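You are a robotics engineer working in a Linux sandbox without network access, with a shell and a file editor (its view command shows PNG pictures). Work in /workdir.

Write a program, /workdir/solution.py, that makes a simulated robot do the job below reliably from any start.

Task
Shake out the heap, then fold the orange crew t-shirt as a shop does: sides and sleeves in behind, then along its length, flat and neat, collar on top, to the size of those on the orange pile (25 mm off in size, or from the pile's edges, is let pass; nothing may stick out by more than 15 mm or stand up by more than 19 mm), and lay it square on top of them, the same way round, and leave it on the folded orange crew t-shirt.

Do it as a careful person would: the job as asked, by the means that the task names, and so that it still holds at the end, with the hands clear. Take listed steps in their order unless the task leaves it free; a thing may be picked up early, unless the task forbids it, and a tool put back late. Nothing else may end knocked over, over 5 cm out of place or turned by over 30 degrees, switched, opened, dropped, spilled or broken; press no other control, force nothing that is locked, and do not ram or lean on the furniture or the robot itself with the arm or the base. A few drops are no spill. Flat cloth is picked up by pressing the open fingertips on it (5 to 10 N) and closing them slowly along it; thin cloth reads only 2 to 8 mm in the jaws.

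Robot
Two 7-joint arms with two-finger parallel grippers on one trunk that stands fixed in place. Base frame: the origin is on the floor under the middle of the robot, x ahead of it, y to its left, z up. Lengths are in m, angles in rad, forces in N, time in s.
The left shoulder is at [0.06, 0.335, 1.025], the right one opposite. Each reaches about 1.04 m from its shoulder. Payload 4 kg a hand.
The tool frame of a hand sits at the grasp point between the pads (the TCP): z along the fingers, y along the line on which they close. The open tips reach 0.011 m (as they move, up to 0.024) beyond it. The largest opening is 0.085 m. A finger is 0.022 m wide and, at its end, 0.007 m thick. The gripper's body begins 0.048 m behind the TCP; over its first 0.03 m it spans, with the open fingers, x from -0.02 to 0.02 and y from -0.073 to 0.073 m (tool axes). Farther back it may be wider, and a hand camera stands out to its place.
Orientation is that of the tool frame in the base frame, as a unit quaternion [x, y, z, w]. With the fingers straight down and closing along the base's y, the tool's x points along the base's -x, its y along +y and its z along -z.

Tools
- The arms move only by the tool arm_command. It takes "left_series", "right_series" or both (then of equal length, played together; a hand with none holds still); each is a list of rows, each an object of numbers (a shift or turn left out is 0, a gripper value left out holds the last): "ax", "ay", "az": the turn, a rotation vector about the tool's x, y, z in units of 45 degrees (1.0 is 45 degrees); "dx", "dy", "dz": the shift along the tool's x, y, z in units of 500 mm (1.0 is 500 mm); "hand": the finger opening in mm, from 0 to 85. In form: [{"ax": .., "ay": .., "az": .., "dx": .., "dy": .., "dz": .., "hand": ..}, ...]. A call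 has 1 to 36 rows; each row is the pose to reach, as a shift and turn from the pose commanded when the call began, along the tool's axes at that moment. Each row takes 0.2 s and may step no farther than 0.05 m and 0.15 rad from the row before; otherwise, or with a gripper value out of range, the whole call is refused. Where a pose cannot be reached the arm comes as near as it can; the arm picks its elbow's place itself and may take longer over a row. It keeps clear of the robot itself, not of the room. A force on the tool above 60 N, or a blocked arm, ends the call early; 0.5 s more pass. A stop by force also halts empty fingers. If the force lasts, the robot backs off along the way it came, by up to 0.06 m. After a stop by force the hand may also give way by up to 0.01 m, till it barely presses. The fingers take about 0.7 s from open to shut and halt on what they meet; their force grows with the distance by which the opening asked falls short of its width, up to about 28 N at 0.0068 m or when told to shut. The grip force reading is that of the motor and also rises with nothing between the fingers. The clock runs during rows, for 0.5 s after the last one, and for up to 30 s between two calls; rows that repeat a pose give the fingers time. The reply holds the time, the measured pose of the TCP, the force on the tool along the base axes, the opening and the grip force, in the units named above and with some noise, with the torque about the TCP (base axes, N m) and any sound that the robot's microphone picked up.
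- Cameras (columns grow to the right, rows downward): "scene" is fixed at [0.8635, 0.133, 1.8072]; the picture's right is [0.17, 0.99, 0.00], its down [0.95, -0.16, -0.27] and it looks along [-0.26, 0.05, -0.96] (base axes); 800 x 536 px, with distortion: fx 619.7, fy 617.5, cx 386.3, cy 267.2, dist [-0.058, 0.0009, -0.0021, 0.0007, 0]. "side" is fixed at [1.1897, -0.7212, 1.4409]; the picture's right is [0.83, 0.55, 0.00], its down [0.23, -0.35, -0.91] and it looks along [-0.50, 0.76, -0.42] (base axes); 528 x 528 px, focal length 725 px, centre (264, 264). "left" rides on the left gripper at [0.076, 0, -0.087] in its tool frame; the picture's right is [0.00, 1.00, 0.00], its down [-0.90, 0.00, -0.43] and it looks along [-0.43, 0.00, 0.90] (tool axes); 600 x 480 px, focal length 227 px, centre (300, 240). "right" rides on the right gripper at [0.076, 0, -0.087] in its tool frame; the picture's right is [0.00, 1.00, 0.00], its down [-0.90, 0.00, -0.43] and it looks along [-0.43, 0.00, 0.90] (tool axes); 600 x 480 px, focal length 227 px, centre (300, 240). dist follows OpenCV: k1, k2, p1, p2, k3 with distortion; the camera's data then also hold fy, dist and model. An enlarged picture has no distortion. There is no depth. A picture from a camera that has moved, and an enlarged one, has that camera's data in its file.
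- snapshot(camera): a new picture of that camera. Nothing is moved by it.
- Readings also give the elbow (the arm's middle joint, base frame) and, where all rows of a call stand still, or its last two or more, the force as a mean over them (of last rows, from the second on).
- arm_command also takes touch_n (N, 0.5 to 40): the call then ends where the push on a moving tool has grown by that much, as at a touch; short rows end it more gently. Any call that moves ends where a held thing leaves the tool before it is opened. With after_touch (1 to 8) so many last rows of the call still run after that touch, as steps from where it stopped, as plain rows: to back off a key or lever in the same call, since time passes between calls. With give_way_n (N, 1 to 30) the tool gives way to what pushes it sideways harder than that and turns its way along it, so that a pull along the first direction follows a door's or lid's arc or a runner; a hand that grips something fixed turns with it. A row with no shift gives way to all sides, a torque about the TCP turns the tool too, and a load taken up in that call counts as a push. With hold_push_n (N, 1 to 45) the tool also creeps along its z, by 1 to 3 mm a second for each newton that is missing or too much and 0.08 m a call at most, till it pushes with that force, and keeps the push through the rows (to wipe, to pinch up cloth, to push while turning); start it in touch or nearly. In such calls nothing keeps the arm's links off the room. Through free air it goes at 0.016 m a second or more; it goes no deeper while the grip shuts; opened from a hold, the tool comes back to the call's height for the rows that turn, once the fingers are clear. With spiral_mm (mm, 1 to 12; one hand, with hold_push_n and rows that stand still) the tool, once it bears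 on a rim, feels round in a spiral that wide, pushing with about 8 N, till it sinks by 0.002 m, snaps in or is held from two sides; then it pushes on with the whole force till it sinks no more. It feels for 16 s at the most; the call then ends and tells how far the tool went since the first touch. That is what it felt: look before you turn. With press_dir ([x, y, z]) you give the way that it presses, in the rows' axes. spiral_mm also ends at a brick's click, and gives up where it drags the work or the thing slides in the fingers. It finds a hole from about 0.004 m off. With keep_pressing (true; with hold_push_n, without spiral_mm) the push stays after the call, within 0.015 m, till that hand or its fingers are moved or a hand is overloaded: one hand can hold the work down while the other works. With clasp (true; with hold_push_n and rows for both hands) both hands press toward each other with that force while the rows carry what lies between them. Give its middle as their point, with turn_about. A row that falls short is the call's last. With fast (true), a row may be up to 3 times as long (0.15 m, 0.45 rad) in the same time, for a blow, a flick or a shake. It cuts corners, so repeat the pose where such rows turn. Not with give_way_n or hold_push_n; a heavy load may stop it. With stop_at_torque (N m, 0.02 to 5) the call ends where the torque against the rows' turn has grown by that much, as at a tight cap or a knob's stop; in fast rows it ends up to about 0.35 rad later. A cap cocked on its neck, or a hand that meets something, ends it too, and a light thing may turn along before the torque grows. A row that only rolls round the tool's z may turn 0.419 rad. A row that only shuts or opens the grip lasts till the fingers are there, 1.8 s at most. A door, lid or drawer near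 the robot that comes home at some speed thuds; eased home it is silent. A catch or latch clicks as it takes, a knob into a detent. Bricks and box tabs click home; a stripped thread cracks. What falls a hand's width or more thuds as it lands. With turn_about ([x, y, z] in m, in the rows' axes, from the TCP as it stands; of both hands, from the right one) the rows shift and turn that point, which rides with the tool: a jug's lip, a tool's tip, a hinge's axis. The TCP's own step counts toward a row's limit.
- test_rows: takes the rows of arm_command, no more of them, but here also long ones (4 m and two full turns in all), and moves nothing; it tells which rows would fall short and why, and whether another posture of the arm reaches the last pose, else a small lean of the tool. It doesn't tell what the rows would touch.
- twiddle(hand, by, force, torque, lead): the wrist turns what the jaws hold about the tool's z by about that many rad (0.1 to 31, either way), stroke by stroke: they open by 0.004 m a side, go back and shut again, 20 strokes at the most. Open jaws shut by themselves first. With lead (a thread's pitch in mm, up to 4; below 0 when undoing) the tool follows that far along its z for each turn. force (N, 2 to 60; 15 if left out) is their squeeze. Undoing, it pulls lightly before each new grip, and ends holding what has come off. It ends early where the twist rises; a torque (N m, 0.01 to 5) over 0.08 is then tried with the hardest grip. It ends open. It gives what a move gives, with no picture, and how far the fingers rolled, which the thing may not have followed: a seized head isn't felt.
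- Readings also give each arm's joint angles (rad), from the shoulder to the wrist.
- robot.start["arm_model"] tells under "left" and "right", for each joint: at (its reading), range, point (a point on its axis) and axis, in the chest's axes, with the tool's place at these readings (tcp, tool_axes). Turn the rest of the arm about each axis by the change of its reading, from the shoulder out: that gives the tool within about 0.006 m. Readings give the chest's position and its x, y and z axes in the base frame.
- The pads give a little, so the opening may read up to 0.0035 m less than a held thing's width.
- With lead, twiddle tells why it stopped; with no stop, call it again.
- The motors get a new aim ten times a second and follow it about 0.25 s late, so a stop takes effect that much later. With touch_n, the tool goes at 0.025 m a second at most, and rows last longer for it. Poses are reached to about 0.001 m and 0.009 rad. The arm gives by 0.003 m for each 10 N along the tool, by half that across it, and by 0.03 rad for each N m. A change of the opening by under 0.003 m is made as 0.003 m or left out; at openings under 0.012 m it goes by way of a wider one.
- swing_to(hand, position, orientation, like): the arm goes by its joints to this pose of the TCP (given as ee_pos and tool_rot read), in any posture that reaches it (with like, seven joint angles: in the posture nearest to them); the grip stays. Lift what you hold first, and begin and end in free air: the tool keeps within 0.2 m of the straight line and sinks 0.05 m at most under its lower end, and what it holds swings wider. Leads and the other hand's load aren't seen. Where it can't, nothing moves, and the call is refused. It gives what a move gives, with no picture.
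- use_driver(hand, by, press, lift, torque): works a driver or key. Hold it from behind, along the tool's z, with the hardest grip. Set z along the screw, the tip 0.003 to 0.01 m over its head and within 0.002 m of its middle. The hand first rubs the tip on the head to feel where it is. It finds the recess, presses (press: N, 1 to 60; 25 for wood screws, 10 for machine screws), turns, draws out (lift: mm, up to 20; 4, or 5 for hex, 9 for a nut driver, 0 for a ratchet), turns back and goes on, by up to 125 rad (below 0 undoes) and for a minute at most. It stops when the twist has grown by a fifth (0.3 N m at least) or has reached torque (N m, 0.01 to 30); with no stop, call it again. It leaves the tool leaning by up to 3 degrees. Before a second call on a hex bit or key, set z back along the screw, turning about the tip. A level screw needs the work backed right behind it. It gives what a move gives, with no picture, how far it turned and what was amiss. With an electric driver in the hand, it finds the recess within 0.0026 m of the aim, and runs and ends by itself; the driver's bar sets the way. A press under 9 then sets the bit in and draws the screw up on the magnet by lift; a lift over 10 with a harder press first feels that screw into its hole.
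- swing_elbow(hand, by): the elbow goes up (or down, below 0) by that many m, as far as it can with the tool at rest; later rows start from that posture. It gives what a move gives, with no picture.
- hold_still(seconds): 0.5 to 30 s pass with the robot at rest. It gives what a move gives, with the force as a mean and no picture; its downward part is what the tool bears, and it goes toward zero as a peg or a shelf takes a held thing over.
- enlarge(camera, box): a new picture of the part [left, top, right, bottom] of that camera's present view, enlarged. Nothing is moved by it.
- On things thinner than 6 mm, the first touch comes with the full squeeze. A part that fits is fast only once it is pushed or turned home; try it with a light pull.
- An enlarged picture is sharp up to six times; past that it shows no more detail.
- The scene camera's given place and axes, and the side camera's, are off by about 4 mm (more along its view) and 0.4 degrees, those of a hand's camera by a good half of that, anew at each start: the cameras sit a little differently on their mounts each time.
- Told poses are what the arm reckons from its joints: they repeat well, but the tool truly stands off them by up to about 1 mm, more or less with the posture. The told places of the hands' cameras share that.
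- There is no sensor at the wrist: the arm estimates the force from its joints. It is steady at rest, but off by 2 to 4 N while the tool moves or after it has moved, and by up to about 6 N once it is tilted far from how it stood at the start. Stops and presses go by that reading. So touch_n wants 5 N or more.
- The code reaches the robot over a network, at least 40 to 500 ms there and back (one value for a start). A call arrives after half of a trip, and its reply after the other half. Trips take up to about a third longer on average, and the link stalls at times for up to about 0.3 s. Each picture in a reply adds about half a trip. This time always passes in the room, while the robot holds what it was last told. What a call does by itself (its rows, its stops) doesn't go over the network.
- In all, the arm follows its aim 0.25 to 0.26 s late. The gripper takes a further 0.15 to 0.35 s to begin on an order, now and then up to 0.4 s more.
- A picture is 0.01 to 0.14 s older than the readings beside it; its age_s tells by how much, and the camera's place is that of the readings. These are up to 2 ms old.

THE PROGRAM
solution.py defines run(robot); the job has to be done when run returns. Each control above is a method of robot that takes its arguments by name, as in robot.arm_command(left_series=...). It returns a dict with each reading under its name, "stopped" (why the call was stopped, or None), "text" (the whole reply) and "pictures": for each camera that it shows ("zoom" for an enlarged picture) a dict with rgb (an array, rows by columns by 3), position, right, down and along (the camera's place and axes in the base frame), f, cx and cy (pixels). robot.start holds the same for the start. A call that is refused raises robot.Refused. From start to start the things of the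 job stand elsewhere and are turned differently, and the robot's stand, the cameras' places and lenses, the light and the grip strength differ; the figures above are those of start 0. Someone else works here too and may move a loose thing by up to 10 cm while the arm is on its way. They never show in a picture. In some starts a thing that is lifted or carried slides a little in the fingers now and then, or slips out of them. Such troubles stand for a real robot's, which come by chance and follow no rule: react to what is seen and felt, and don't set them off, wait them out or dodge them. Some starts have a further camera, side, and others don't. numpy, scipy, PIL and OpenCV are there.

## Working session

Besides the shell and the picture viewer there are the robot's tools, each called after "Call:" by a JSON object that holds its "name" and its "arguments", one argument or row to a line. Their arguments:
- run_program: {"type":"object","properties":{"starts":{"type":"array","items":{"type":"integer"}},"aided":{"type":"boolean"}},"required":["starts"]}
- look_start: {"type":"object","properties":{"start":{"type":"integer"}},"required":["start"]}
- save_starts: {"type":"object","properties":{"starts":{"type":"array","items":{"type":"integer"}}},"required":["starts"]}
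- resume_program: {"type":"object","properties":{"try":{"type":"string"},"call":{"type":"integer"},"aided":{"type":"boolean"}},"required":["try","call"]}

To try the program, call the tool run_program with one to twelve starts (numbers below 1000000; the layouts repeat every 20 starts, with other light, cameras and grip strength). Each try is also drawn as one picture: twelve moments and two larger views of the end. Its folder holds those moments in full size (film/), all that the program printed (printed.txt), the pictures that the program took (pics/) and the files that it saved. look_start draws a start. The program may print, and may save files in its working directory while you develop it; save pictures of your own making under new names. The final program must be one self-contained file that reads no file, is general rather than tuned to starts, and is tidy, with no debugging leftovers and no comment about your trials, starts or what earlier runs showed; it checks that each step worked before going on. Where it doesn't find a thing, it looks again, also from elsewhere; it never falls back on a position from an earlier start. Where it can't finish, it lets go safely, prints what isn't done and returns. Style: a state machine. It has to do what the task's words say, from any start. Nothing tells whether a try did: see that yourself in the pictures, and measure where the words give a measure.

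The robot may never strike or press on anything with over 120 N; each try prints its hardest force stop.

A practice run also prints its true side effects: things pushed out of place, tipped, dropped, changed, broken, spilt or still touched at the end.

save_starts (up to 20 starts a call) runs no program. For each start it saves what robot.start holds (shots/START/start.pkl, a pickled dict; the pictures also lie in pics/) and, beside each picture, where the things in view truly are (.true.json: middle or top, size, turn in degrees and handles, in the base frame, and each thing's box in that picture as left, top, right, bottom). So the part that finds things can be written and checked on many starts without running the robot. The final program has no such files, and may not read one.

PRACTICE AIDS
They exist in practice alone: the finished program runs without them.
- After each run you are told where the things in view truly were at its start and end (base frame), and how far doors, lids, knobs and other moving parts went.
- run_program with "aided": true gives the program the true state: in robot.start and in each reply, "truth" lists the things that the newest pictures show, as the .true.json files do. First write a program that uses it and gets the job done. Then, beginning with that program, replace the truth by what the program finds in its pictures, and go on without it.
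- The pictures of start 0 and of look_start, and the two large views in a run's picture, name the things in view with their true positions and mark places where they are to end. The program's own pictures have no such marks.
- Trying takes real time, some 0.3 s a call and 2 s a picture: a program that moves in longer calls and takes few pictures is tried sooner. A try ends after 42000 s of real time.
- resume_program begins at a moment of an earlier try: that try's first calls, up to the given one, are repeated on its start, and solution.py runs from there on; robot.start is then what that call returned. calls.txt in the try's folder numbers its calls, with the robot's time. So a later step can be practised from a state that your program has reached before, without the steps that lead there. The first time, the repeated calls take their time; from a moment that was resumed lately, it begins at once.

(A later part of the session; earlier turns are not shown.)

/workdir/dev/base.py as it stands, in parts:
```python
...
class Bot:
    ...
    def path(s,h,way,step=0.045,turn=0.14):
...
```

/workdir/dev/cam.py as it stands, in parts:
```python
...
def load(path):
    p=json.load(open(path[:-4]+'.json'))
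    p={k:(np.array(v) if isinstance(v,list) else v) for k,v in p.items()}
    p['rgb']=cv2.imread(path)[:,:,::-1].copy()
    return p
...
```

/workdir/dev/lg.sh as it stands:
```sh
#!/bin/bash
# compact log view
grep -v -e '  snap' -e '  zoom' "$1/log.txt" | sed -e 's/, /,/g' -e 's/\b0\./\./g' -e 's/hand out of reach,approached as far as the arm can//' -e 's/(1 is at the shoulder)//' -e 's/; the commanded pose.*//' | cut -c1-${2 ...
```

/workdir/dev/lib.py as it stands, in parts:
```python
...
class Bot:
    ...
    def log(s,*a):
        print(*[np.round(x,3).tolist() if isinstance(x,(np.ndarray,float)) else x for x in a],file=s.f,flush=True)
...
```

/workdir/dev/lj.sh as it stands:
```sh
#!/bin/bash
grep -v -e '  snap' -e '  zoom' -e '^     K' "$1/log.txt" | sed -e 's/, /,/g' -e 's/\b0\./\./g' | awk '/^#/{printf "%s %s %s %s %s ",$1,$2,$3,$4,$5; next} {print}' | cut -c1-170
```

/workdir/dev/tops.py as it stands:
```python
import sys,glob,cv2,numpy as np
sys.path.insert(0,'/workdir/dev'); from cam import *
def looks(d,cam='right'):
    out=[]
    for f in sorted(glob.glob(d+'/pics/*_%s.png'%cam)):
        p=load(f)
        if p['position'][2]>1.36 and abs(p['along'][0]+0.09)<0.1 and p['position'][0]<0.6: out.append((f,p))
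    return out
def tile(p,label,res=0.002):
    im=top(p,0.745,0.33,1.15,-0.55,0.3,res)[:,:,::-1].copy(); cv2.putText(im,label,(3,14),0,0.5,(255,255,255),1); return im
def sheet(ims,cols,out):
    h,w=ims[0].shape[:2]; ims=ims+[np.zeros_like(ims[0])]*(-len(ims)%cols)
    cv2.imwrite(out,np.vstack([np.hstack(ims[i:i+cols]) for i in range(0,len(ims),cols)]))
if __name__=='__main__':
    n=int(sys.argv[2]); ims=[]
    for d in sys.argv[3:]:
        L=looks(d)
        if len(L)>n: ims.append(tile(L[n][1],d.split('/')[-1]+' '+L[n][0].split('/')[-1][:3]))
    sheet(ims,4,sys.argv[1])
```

View /workdir/view/a.png

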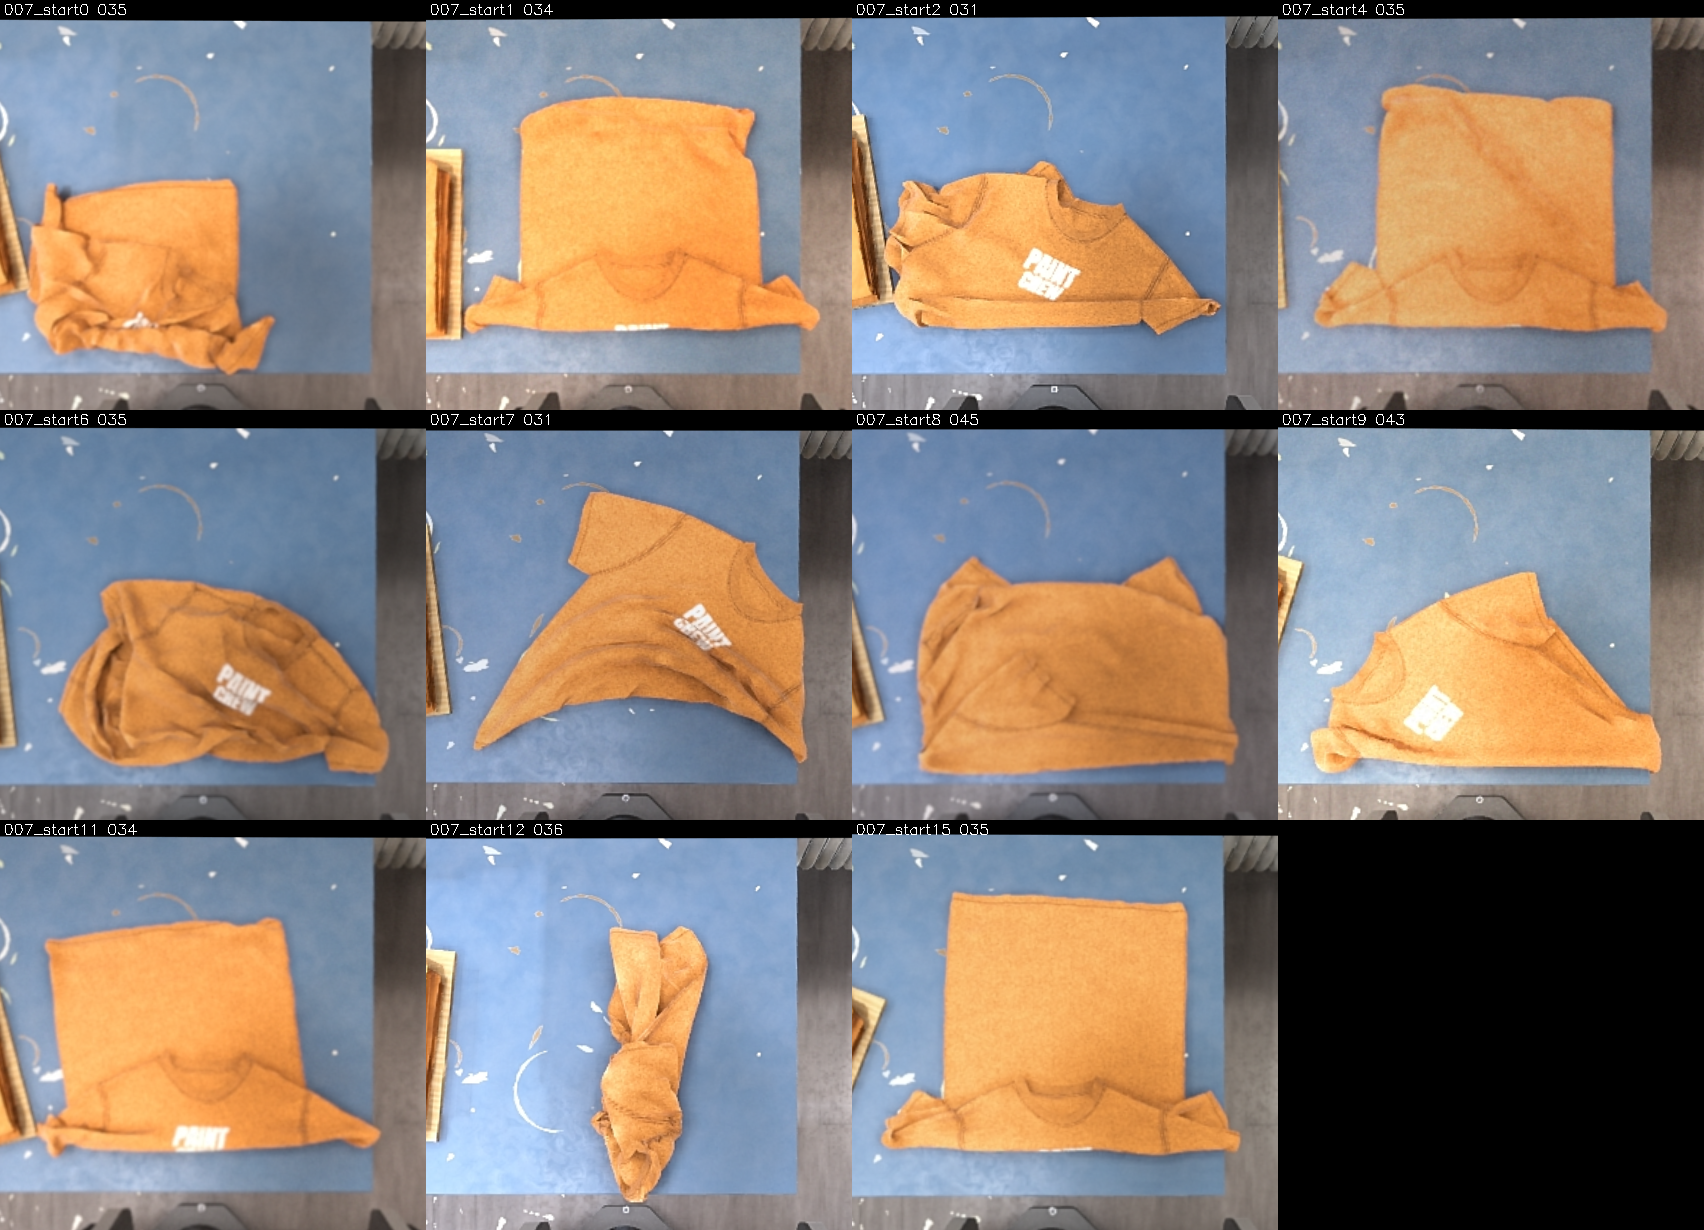

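View /workdir/view/b.png

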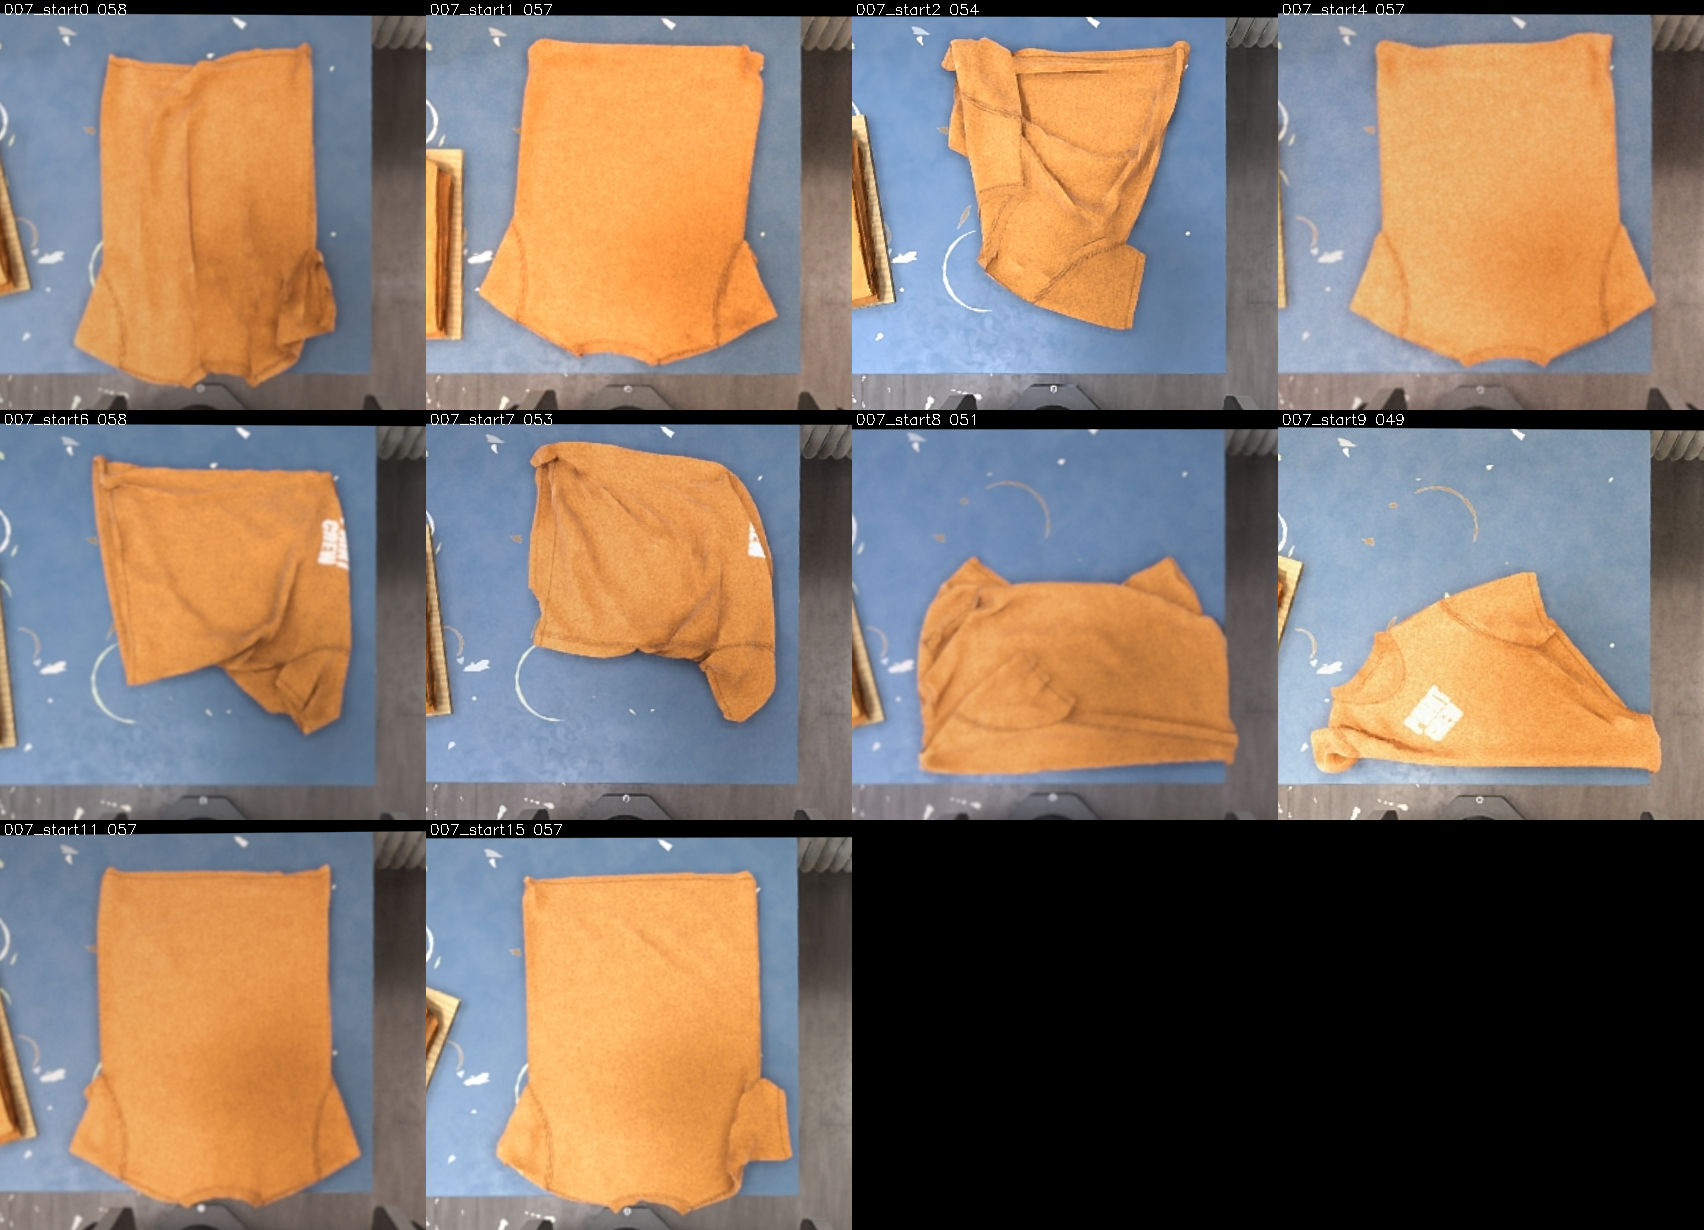

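View /workdir/view/c.png

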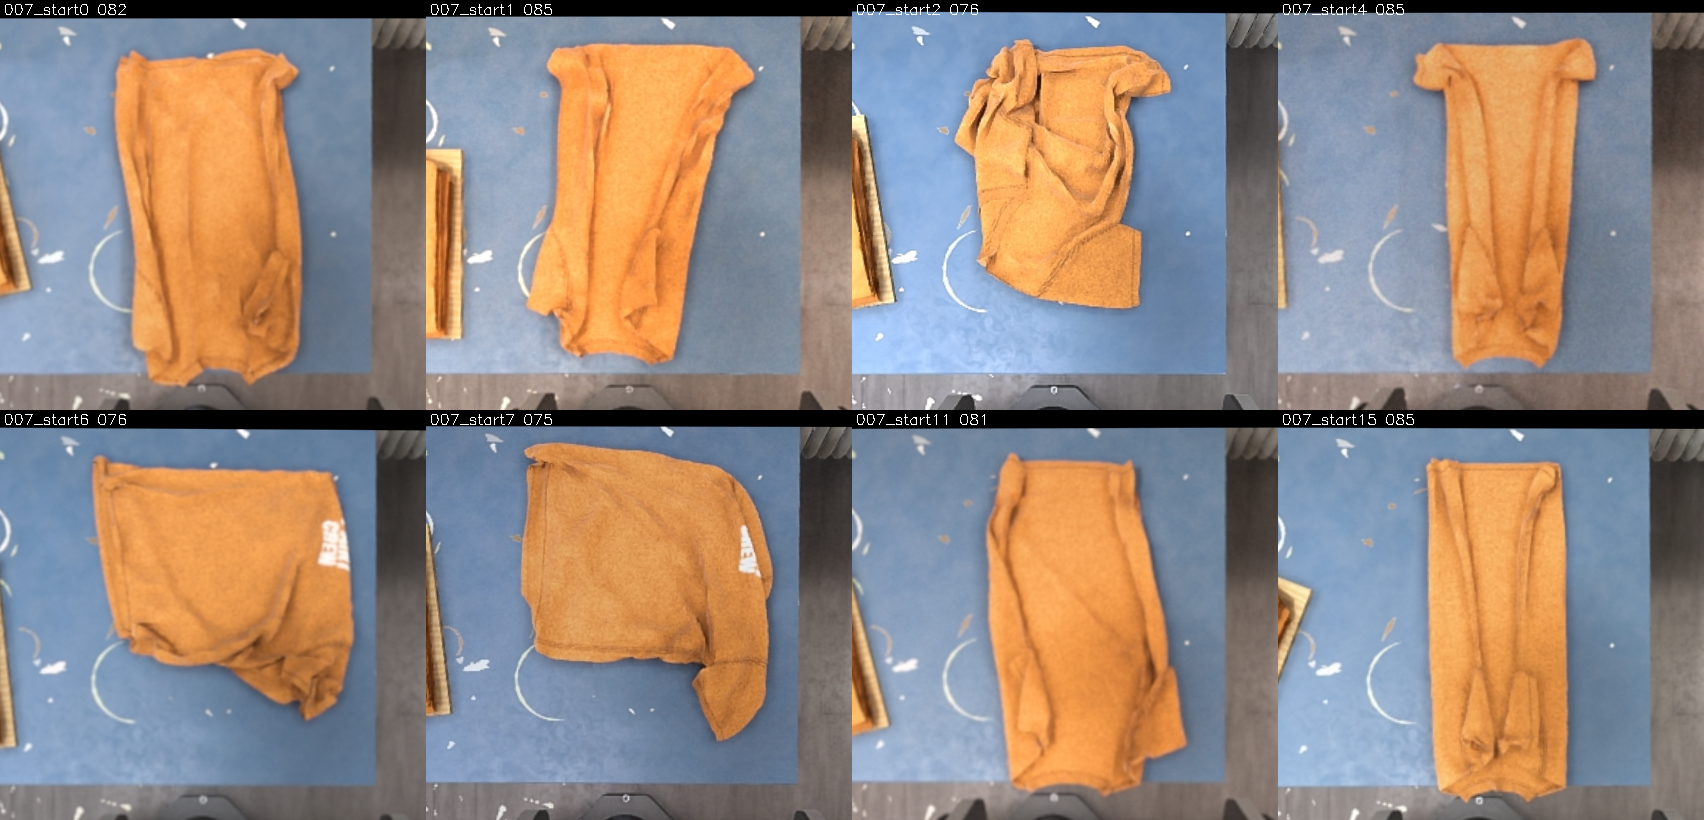

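```bash
cd /workdir; ls runs/007_start15/pics | grep png | tail -22 | tr '\n' ' '; dev/lg.sh runs/007_start15 210 | grep -v '^     J' | tail -20; cat dev/montage.py | head -20
```

```text
082_scene.png 084_left.png 085_right.png 086_scene.png 087_side.png 088_zoom.png 092_left.png 093_right.png 095_scene.png 096_side.png 098_scene.png 099_side.png 101_scene.png 102_side.png 104_scene.png 105_side.png 106_left.png 107_right.png 110_scene.png 111_side.png 112_left.png 113_zoom.png #65 side off[5] t 152.3 wall 5503 L [.489,-.183,.842] 34.8 .1 [-1.6,.4,.3] R [.971,-.21,.843] 35.2 .0 [.0,-2.3,4.0]
     K [[1.036,-.026,.756],[1.009,-.253,.758],[.479,-.191,.759],[.476,-.091,.761],[.392,-.14,.753]] .5 .778
#67 look[6] t 156.9 wall 5517 L [.491,.141,1.29] 85.2 .0 [.6,.9,1.2] R [.491,-.2,1.289] 85.2 .0 [.2,-.2,1.5]
     K [[1.036,-.026,.756],[1.009,-.253,.758],[.479,-.191,.759],[.476,-.091,.761],[.392,-.14,.753]] .5 .778
#73 top over[8] t 161.5 wall 5548 L [.422,-.02,.749] 45.2 .1 [.2,-.7,1.8] R [.428,-.265,.749] 45.2 .1 [.0,-.6,-.1]
     K [[1.036,-.026,.756],[1.009,-.253,.758],[.479,-.191,.759],[.476,-.091,.76],[.392,-.139,.752]] .51 .778
#74 top pinch[6] t 170.8 wall 5834 L [.423,-.022,.745] 6.8 4.2 [-1.0,-1.5,7.2] R [.431,-.265,.744] 6.5 6.4 [.9,.8,7.1]
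     K [[1.035,-.027,.756],[1.006,-.256,.755],[.479,-.188,.766],[.476,-.089,.76],[.397,-.139,.744]] .5 .778
#77 peel[11] t 174.7 wall 5945 L [.703,-.022,1.438] 2.0 20.7 [-.5,3.4,-.5] R [.702,-.262,1.439] 4.4 20.5 [1.5,.4,2.4]
     K [[.679,.002,.85],[.681,-.318,.877],[.774,-.219,1.325],[.767,-.015,1.307],[.688,-.152,1.422]] .15 1.468
#80 over[8] t 178.6 wall 6040 L [.806,.518,1.425] 2.0 20.8 [-1.7,2.4,.3] R [.721,.29,1.428] 4.4 20.2 [-1.0,-.8,5.1]
     K [[.849,.528,.839],[.744,.195,.864],[.777,.331,1.32],[.848,.492,1.278],[.743,.403,1.408]] .1 1.457
#83 down[12] t 183.2 wall 6151 L [.528,.629,1.13] 2.0 20.7 [-.9,.6,.5] R [.44,.398,1.129] 4.4 21.1 [.4,.4,4.6]
     K [[.824,.539,.755],[.629,.254,.742],[.505,.443,1.005],[.581,.604,.966],[.466,.514,1.104]] .35 1.155
#86 fold[13] t 188.0 wall 6321 L [.832,.508,.811] 2.0 21.0 [-1.0,1.0,.2] R [.746,.28,.811] 4.1 21.6 [2.1,-1.8,5.3]
     K [[.824,.541,.756],[.629,.254,.742],[.708,.325,.793],[.776,.532,.795],[.762,.398,.823]] .34 .856
#91 off[6] t 192.5 wall 6512 L [.814,.515,.911] 39.9 .0 [-1.4,.5,1.2] R [.726,.289,.911] 39.9 .2 [1.1,-.7,2.7]
     K [[.824,.541,.756],[.629,.254,.742],[.707,.324,.794],[.777,.532,.796],[.767,.392,.806]] .35 .841
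#92 see[4] t 195.1 wall 6524 L [.5,.44,1.151] 84.8 .1 [.7,.6,.1] R [.599,-.1,1.099] 84.8 .0 [1.3,.9,5.5]
     K [[.824,.541,.756],[.629,.254,.742],[.707,.324,.794],[.777,.532,.796],[.767,.392,.806]] .35 .841
import cv2, numpy as np, sys
def montage(ims, cols, w=None, labels=None):
    if w:
        ims=[cv2.resize(i,(w,int(i.shape[0]*w/i.shape[1])),interpolation=cv2.INTER_AREA if w<i.shape[1] else cv2.INTER_CUBIC) for i in ims]
    H=max(i.shape[0] for i in ims); W=max(i.shape[1] for i in ims)
    rows=(len(ims)+cols-1)//cols
    out=np.zeros((rows*H,cols*W,3),np.uint8)
    for k,i in enumerate(ims):
        if i.ndim==2: i=cv2.cvtColor(i,cv2.COLOR_GRAY2BGR)
        r,c=divmod(k,cols); out[r*H:r*H+i.shape[0],c*W:c*W+i.shape[1]]=i
        if labels:
            cv2.putText(out,str(labels[k]),(c*W+4,r*H+18),0,0.55,(0,0,0),3)
            cv2.putText(out,str(labels[k]),(c*W+4,r*H+18),0,0.55,(0,255,255),1)
    return out
if __name__=='__main__':
    out,cols,w=sys.argv[1],int(sys.argv[2]),int(sys.argv[3])
    fs=sys.argv[4:]
    cv2.imwrite(out,montage([cv2.imread(f) for f in fs],cols,w,[f.split('/')[-1][:-4] for f in fs]))
```

View /workdir/runs/007_start15/film.png

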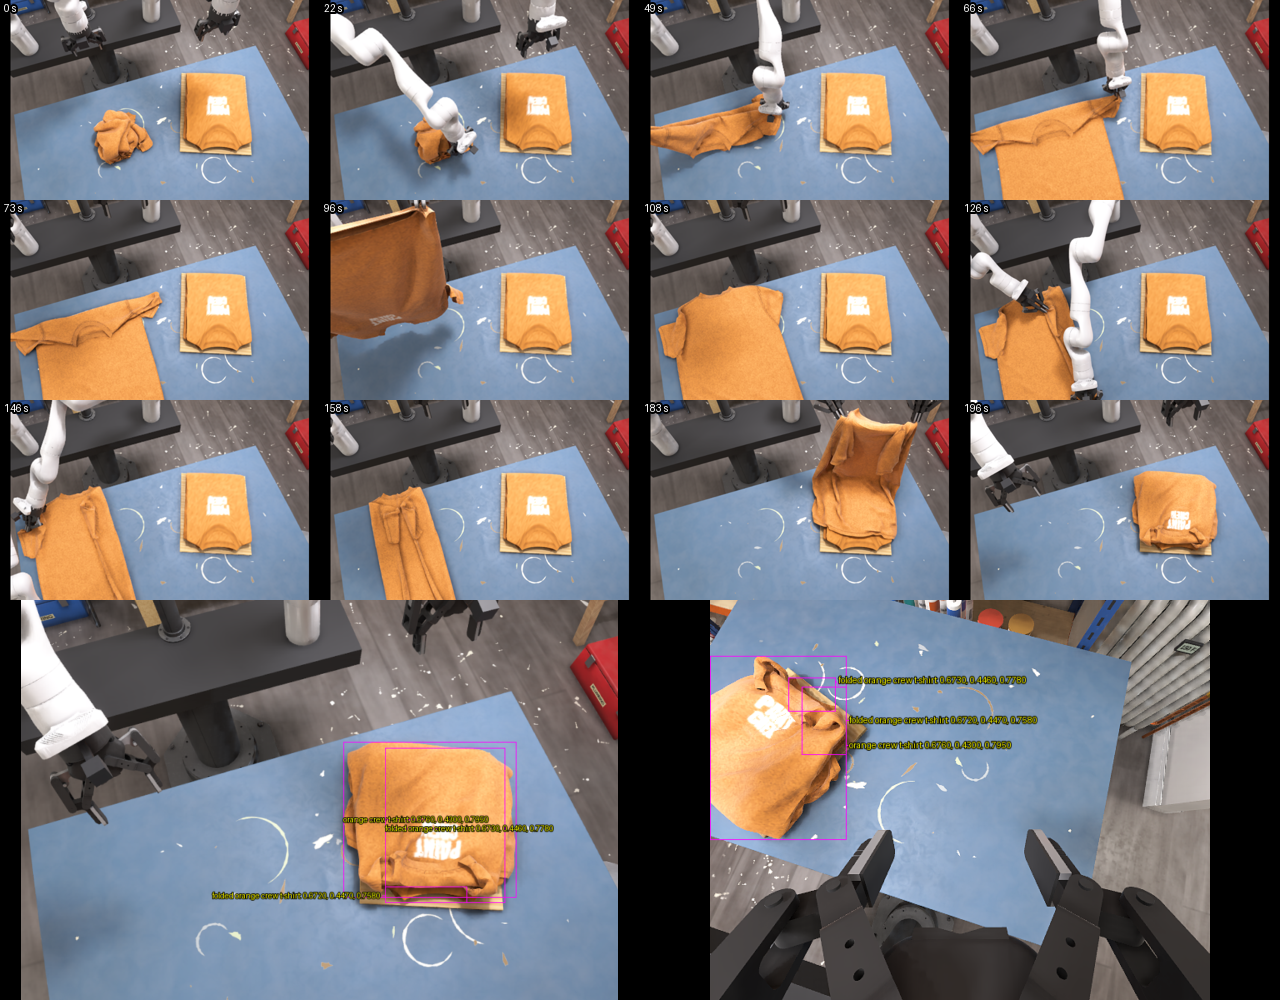

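```bash
cd /workdir; P=runs/007_start15/pics; python3 dev/montage.py view/a.png 4 450 $P/{088_zoom,092_left,096_side,098_scene,099_side,101_scene,102_side,104_scene,105_side,106_left,111_side,113_zoom}.png
```

```text
(no output)
```

View /workdir/view/a.png

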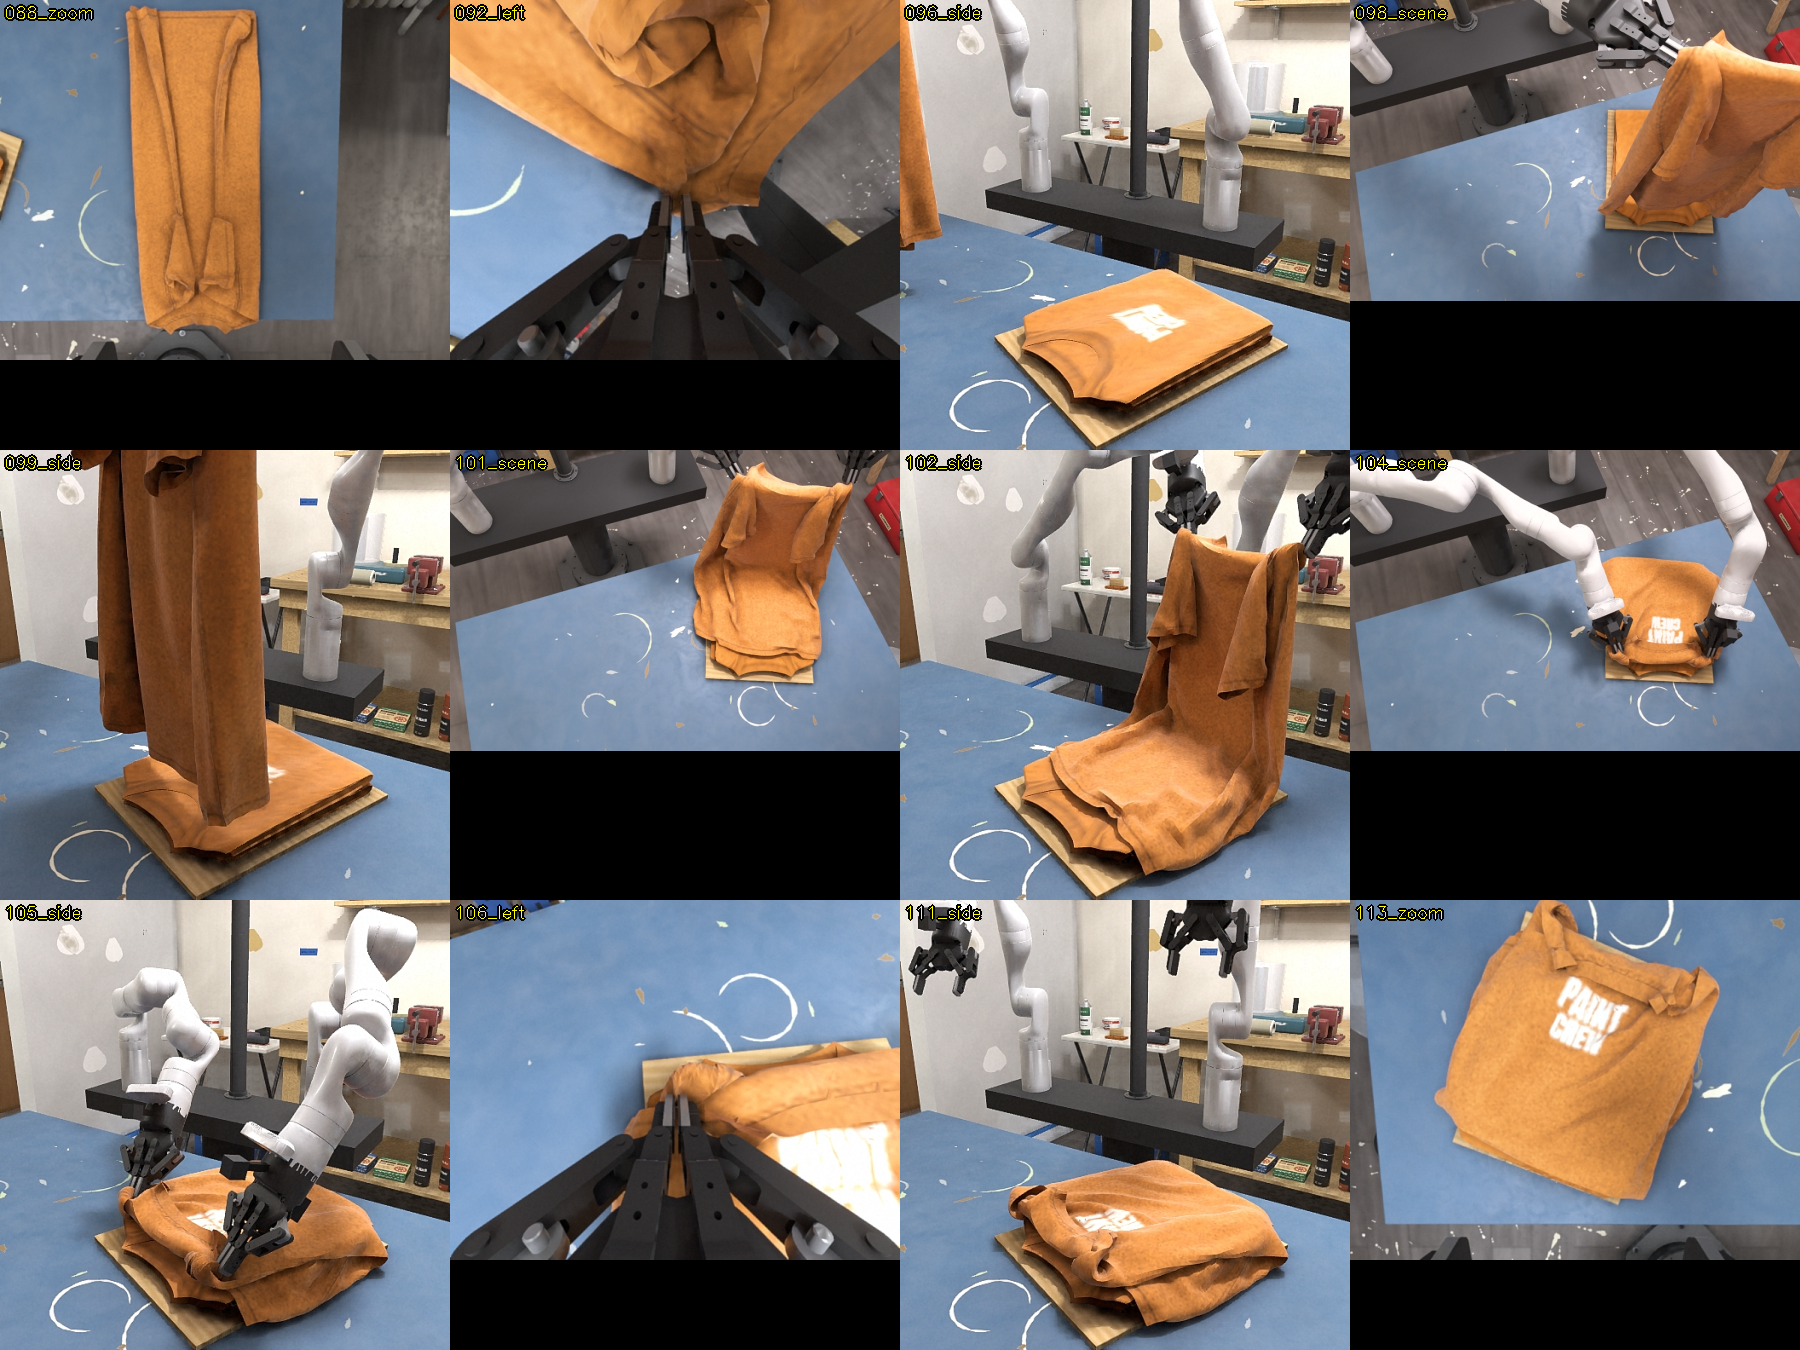

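```bash
cd /workdir; cat > /tmp/t.py <<'EOF'
import sys,re,glob; sys.path.insert(0,'/workdir/dev')
from tops import *
ims=[]
for k in (0,1,2,4,6,7,11,15,12,13,8,9):
    d=f'runs/007_start{k}'; lines=open(d+'/log.txt').read().split('\n')
    i=next(i for i,l in enumerate(lines) if l.startswith('#') and 'trail' in l)
    K=eval(re.search(r'K (\[\[.*\]\])',next(l for l in lines[i:] if l.startswith('     K'))).group(1))
    f=[f for f in sorted(glob.glob(d+'/pics/*_left.png'))][2]; p=load(f)
    im=top(p,0.745,0.35,0.95,-0.4,0.3,0.0016)[:,:,::-1].copy()
    for j,q in enumerate(K):
        cv2.putText(im,'HhSsN'[j],(int((0.3-q[1])/0.0016)-4,int((0.95-q[0])/0.0016)+4),0,0.5,(255,0,0),2)
    cv2.putText(im,str(k),(3,14),0,0.5,(255,255,255),1); ims.append(im)
sheet(ims,4,'view/a.png')
EOF
python3 /tmp/t.py
```

```text
(no output)
```

View /workdir/view/a.png

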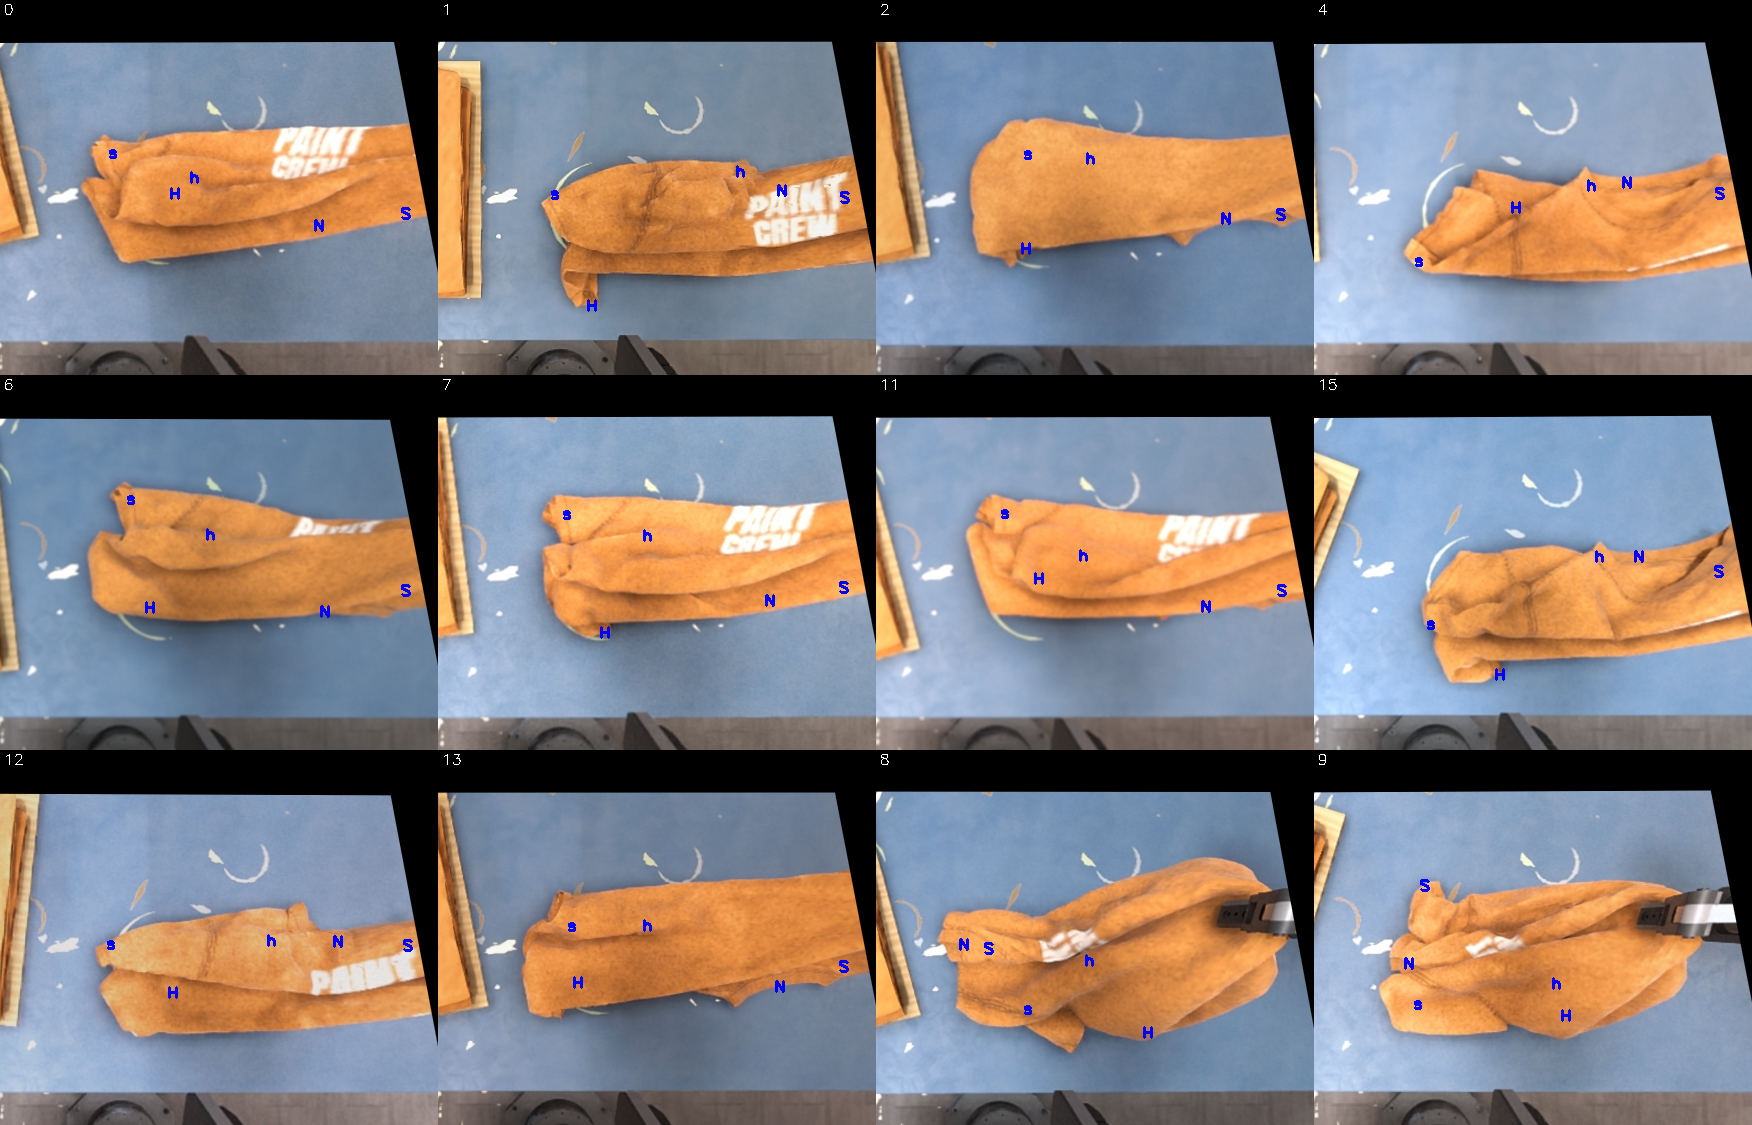

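```bash
cd /workdir; P=runs/007_start15/pics; Q=runs/007_start4/pics; ls $P | grep png | sed -n 20,36p | tr '\n' ' '; python3 dev/montage.py view/a.png 3 600 $P/{059_scene,061_zoom,069_left,070_right,072_scene,086_scene}.png $Q/{060_side,087_side,088_zoom}.png; dev/lg.sh runs/007_start15 200 | grep -v '^     J' | sed -n '37,62p'
```

```text
050_side.png 053_scene.png 056_left.png 057_right.png 058_scene.png 059_side.png 060_zoom.png 067_scene.png 068_left.png 069_right.png 071_scene.png 078_scene.png 079_right.png 080_left.png 082_scene.png 084_left.png 085_right.png      K [[.999,.084,.743],[.975,-.362,.741],[.531,-.472,.761],[.516,.217,.781],[.619,-.113,.746]] .75 .781
#23 let go[5] t 69.7 wall 3078 L [.501,.216,.845] 45.6 .1 [1.0,1.7,-.5] R [.501,-.477,.845] 44.9 .0 [.9,.6,1.9]
     K [[.999,.084,.743],[.975,-.362,.741],[.518,-.469,.749],[.509,.223,.767],[.621,-.115,.746]] .76 .772
#24 look[5] t 72.2 wall 3085 L [.489,.14,1.29] 85.2 .0 [-.3,1.6,1.0] R [.49,-.198,1.289] 84.8 .0 [2.9,.1,2.4]
     K [[.999,.084,.743],[.975,-.362,.741],[.518,-.469,.749],[.509,.223,.767],[.621,-.115,.746]] .76 .772
#29 hem over[11] t 76.8 wall 3119 L [.989,.064,.751] 45.2 .1 [-.4,1.9,-1.4] R [.964,-.342,.746] 44.9 .1 [-.3,.1,1.2]
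     K [[1.003,.097,.742],[.975,-.362,.741],[.518,-.469,.749],[.509,.223,.767],[.621,-.115,.746]] .76 .772
#30 hem pinch[6] t 85.5 wall 3516 L [.992,.06,.751] 7.1 4.1 [-1.1,1.5,6.9] R [.965,-.339,.748] 5.6 3.9 [-.5,1.7,7.0]
     K [[1.004,.067,.741],[.979,-.354,.747],[.52,-.467,.748],[.509,.223,.767],[.621,-.115,.746]] .74 .772
#33 hem up[9] t 90.1 wall 3697 L [.633,.069,1.495] 3.6 20.3 [-1.3,2.0,-.1] R [.62,-.329,1.497] 4.8 1.7 [.2,.5,5.6]
     K [[.653,.073,1.487],[.633,-.342,1.502],[.66,-.349,.949],[.653,.09,.938],[.613,-.134,.845]] .09 1.516
#35 taut[14] t 92.3 wall 3771 L [.633,.084,1.494] 3.6 20.3 [-1.7,.2,-.2] R [.62,-.343,1.497] 3.6 20.5 [-.4,3.7,5.4]
     ! stopped in row 6 (right hand): the force on the tool changed by as much as was asked
     K [[.652,.087,1.486],[.634,-.356,1.501],[.607,-.368,.947],[.611,.112,.938],[.625,-.132,.853]] .09 1.516
half .206
#36 ease[1] t 93.2 wall 3802 L [.634,.078,1.494] 3.6 20.9 [-1.3,1.2,.0] R [.62,-.337,1.496] 3.6 20.9 [1.3,.7,2.7]
     K [[.653,.081,1.487],[.634,-.35,1.5],[.616,-.36,.945],[.636,.112,.938],[.609,-.132,.848]] .09 1.515
#37 shake[9] t 95.8 wall 3901 L [.633,.078,1.495] 3.6 20.6 [-.9,1.0,-1.4] R [.62,-.337,1.497] 3.6 20.9 [.4,.7,5.6]
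     K [[.653,.081,1.487],[.633,-.35,1.502],[.579,-.347,.946],[.581,.131,.938],[.56,-.134,.854]] .12 1.517
#40 lay[23] t 102.3 wall 4126 L [1.022,.077,.765] 3.6 21.1 [-1.7,.7,1.0] R [1.021,-.34,.764] 3.6 21.1 [-.5,.6,3.8]
     K [[1.039,.084,.757],[1.033,-.353,.768],[.472,-.409,.751],[.463,.138,.747],[.386,-.144,.73]] .89 .784
#42 let go[5] t 104.4 wall 4183 L [1.003,.073,.859] 45.2 .1 [-.4,1.5,3.8] R [1.0,-.34,.845] 45.2 .0 [-.1,.0,2.7]
     K [[1.036,.098,.742],[1.039,-.352,.743],[.473,-.409,.751],[.463,.138,.747],[.387,-.144,.729]] .9 .783
#43 look[6] t 107.3 wall 4193 L [.492,.137,1.283] 85.2 .1 [.6,1.3,.2] R [.489,-.201,1.287] 85.2 .1 [2.6,1.4,-.9]
     K [[1.036,.098,.742],[1.039,-.352,.743],[.473,-.409,.751],[.463,.138,.747],[.387,-.144,.729]] .9 .783
frame [1.038,-.127] [-1.0,-.026] L .651 keys [[-.004,.225],[.004,-.225],[.572,-.267],[.567,.28],[.651,.0]][ WARN:0@0.010] global loadsave.cpp:275 findDecoder imread_('runs/007_start15/pics/059_scene.png'): can't open/read file: check file path/integrity
[ WARN:0@0.010] global loadsave.cpp:275 findDecoder imread_('runs/007_start15/pics/061_zoom.png'): can't open/read file: check file path/integrity
[ WARN:0@0.010] global loadsave.cpp:275 findDecoder imread_('runs/007_start15/pics/069_left.png'): can't open/read file: check file path/integrity
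[ WARN:0@0.010] global loadsave.cpp:275 findDecoder imread_('runs/007_start15/pics/070_right.png'): can't open/read file: check file path/integrity
[ WARN:0@0.010] global loadsave.cpp:275 findDecoder imread_('runs/007_start15/pics/072_scene.png'): can't open/read file: check file path/integrity
Traceback (most recent call last):
  File "/workdir/dev/montage.py", line 18, in <module>
    cv2.imwrite(out,montage([cv2.imread(f) for f in fs],cols,w,[f.split('/')[-1][:-4] for f in fs]))
                    ~~~~~~~^^^^^^^^^^^^^^^^^^^^^^^^^^^^^^^^^^^^^^^^^^^^^^^^^^^^^^^^^^^^^^^^^^^^^^^^
  File "/workdir/dev/montage.py", line 4, in montage
    ims=[cv2.resize(i,(w,int(i.shape[0]*w/i.shape[1])),interpolation=cv2.INTER_AREA if w<i.shape[1] else cv2.INTER_CUBIC) for i in ims]
                             ^^^^^^^
AttributeError: 'NoneType' object has no attribute 'shape'
```

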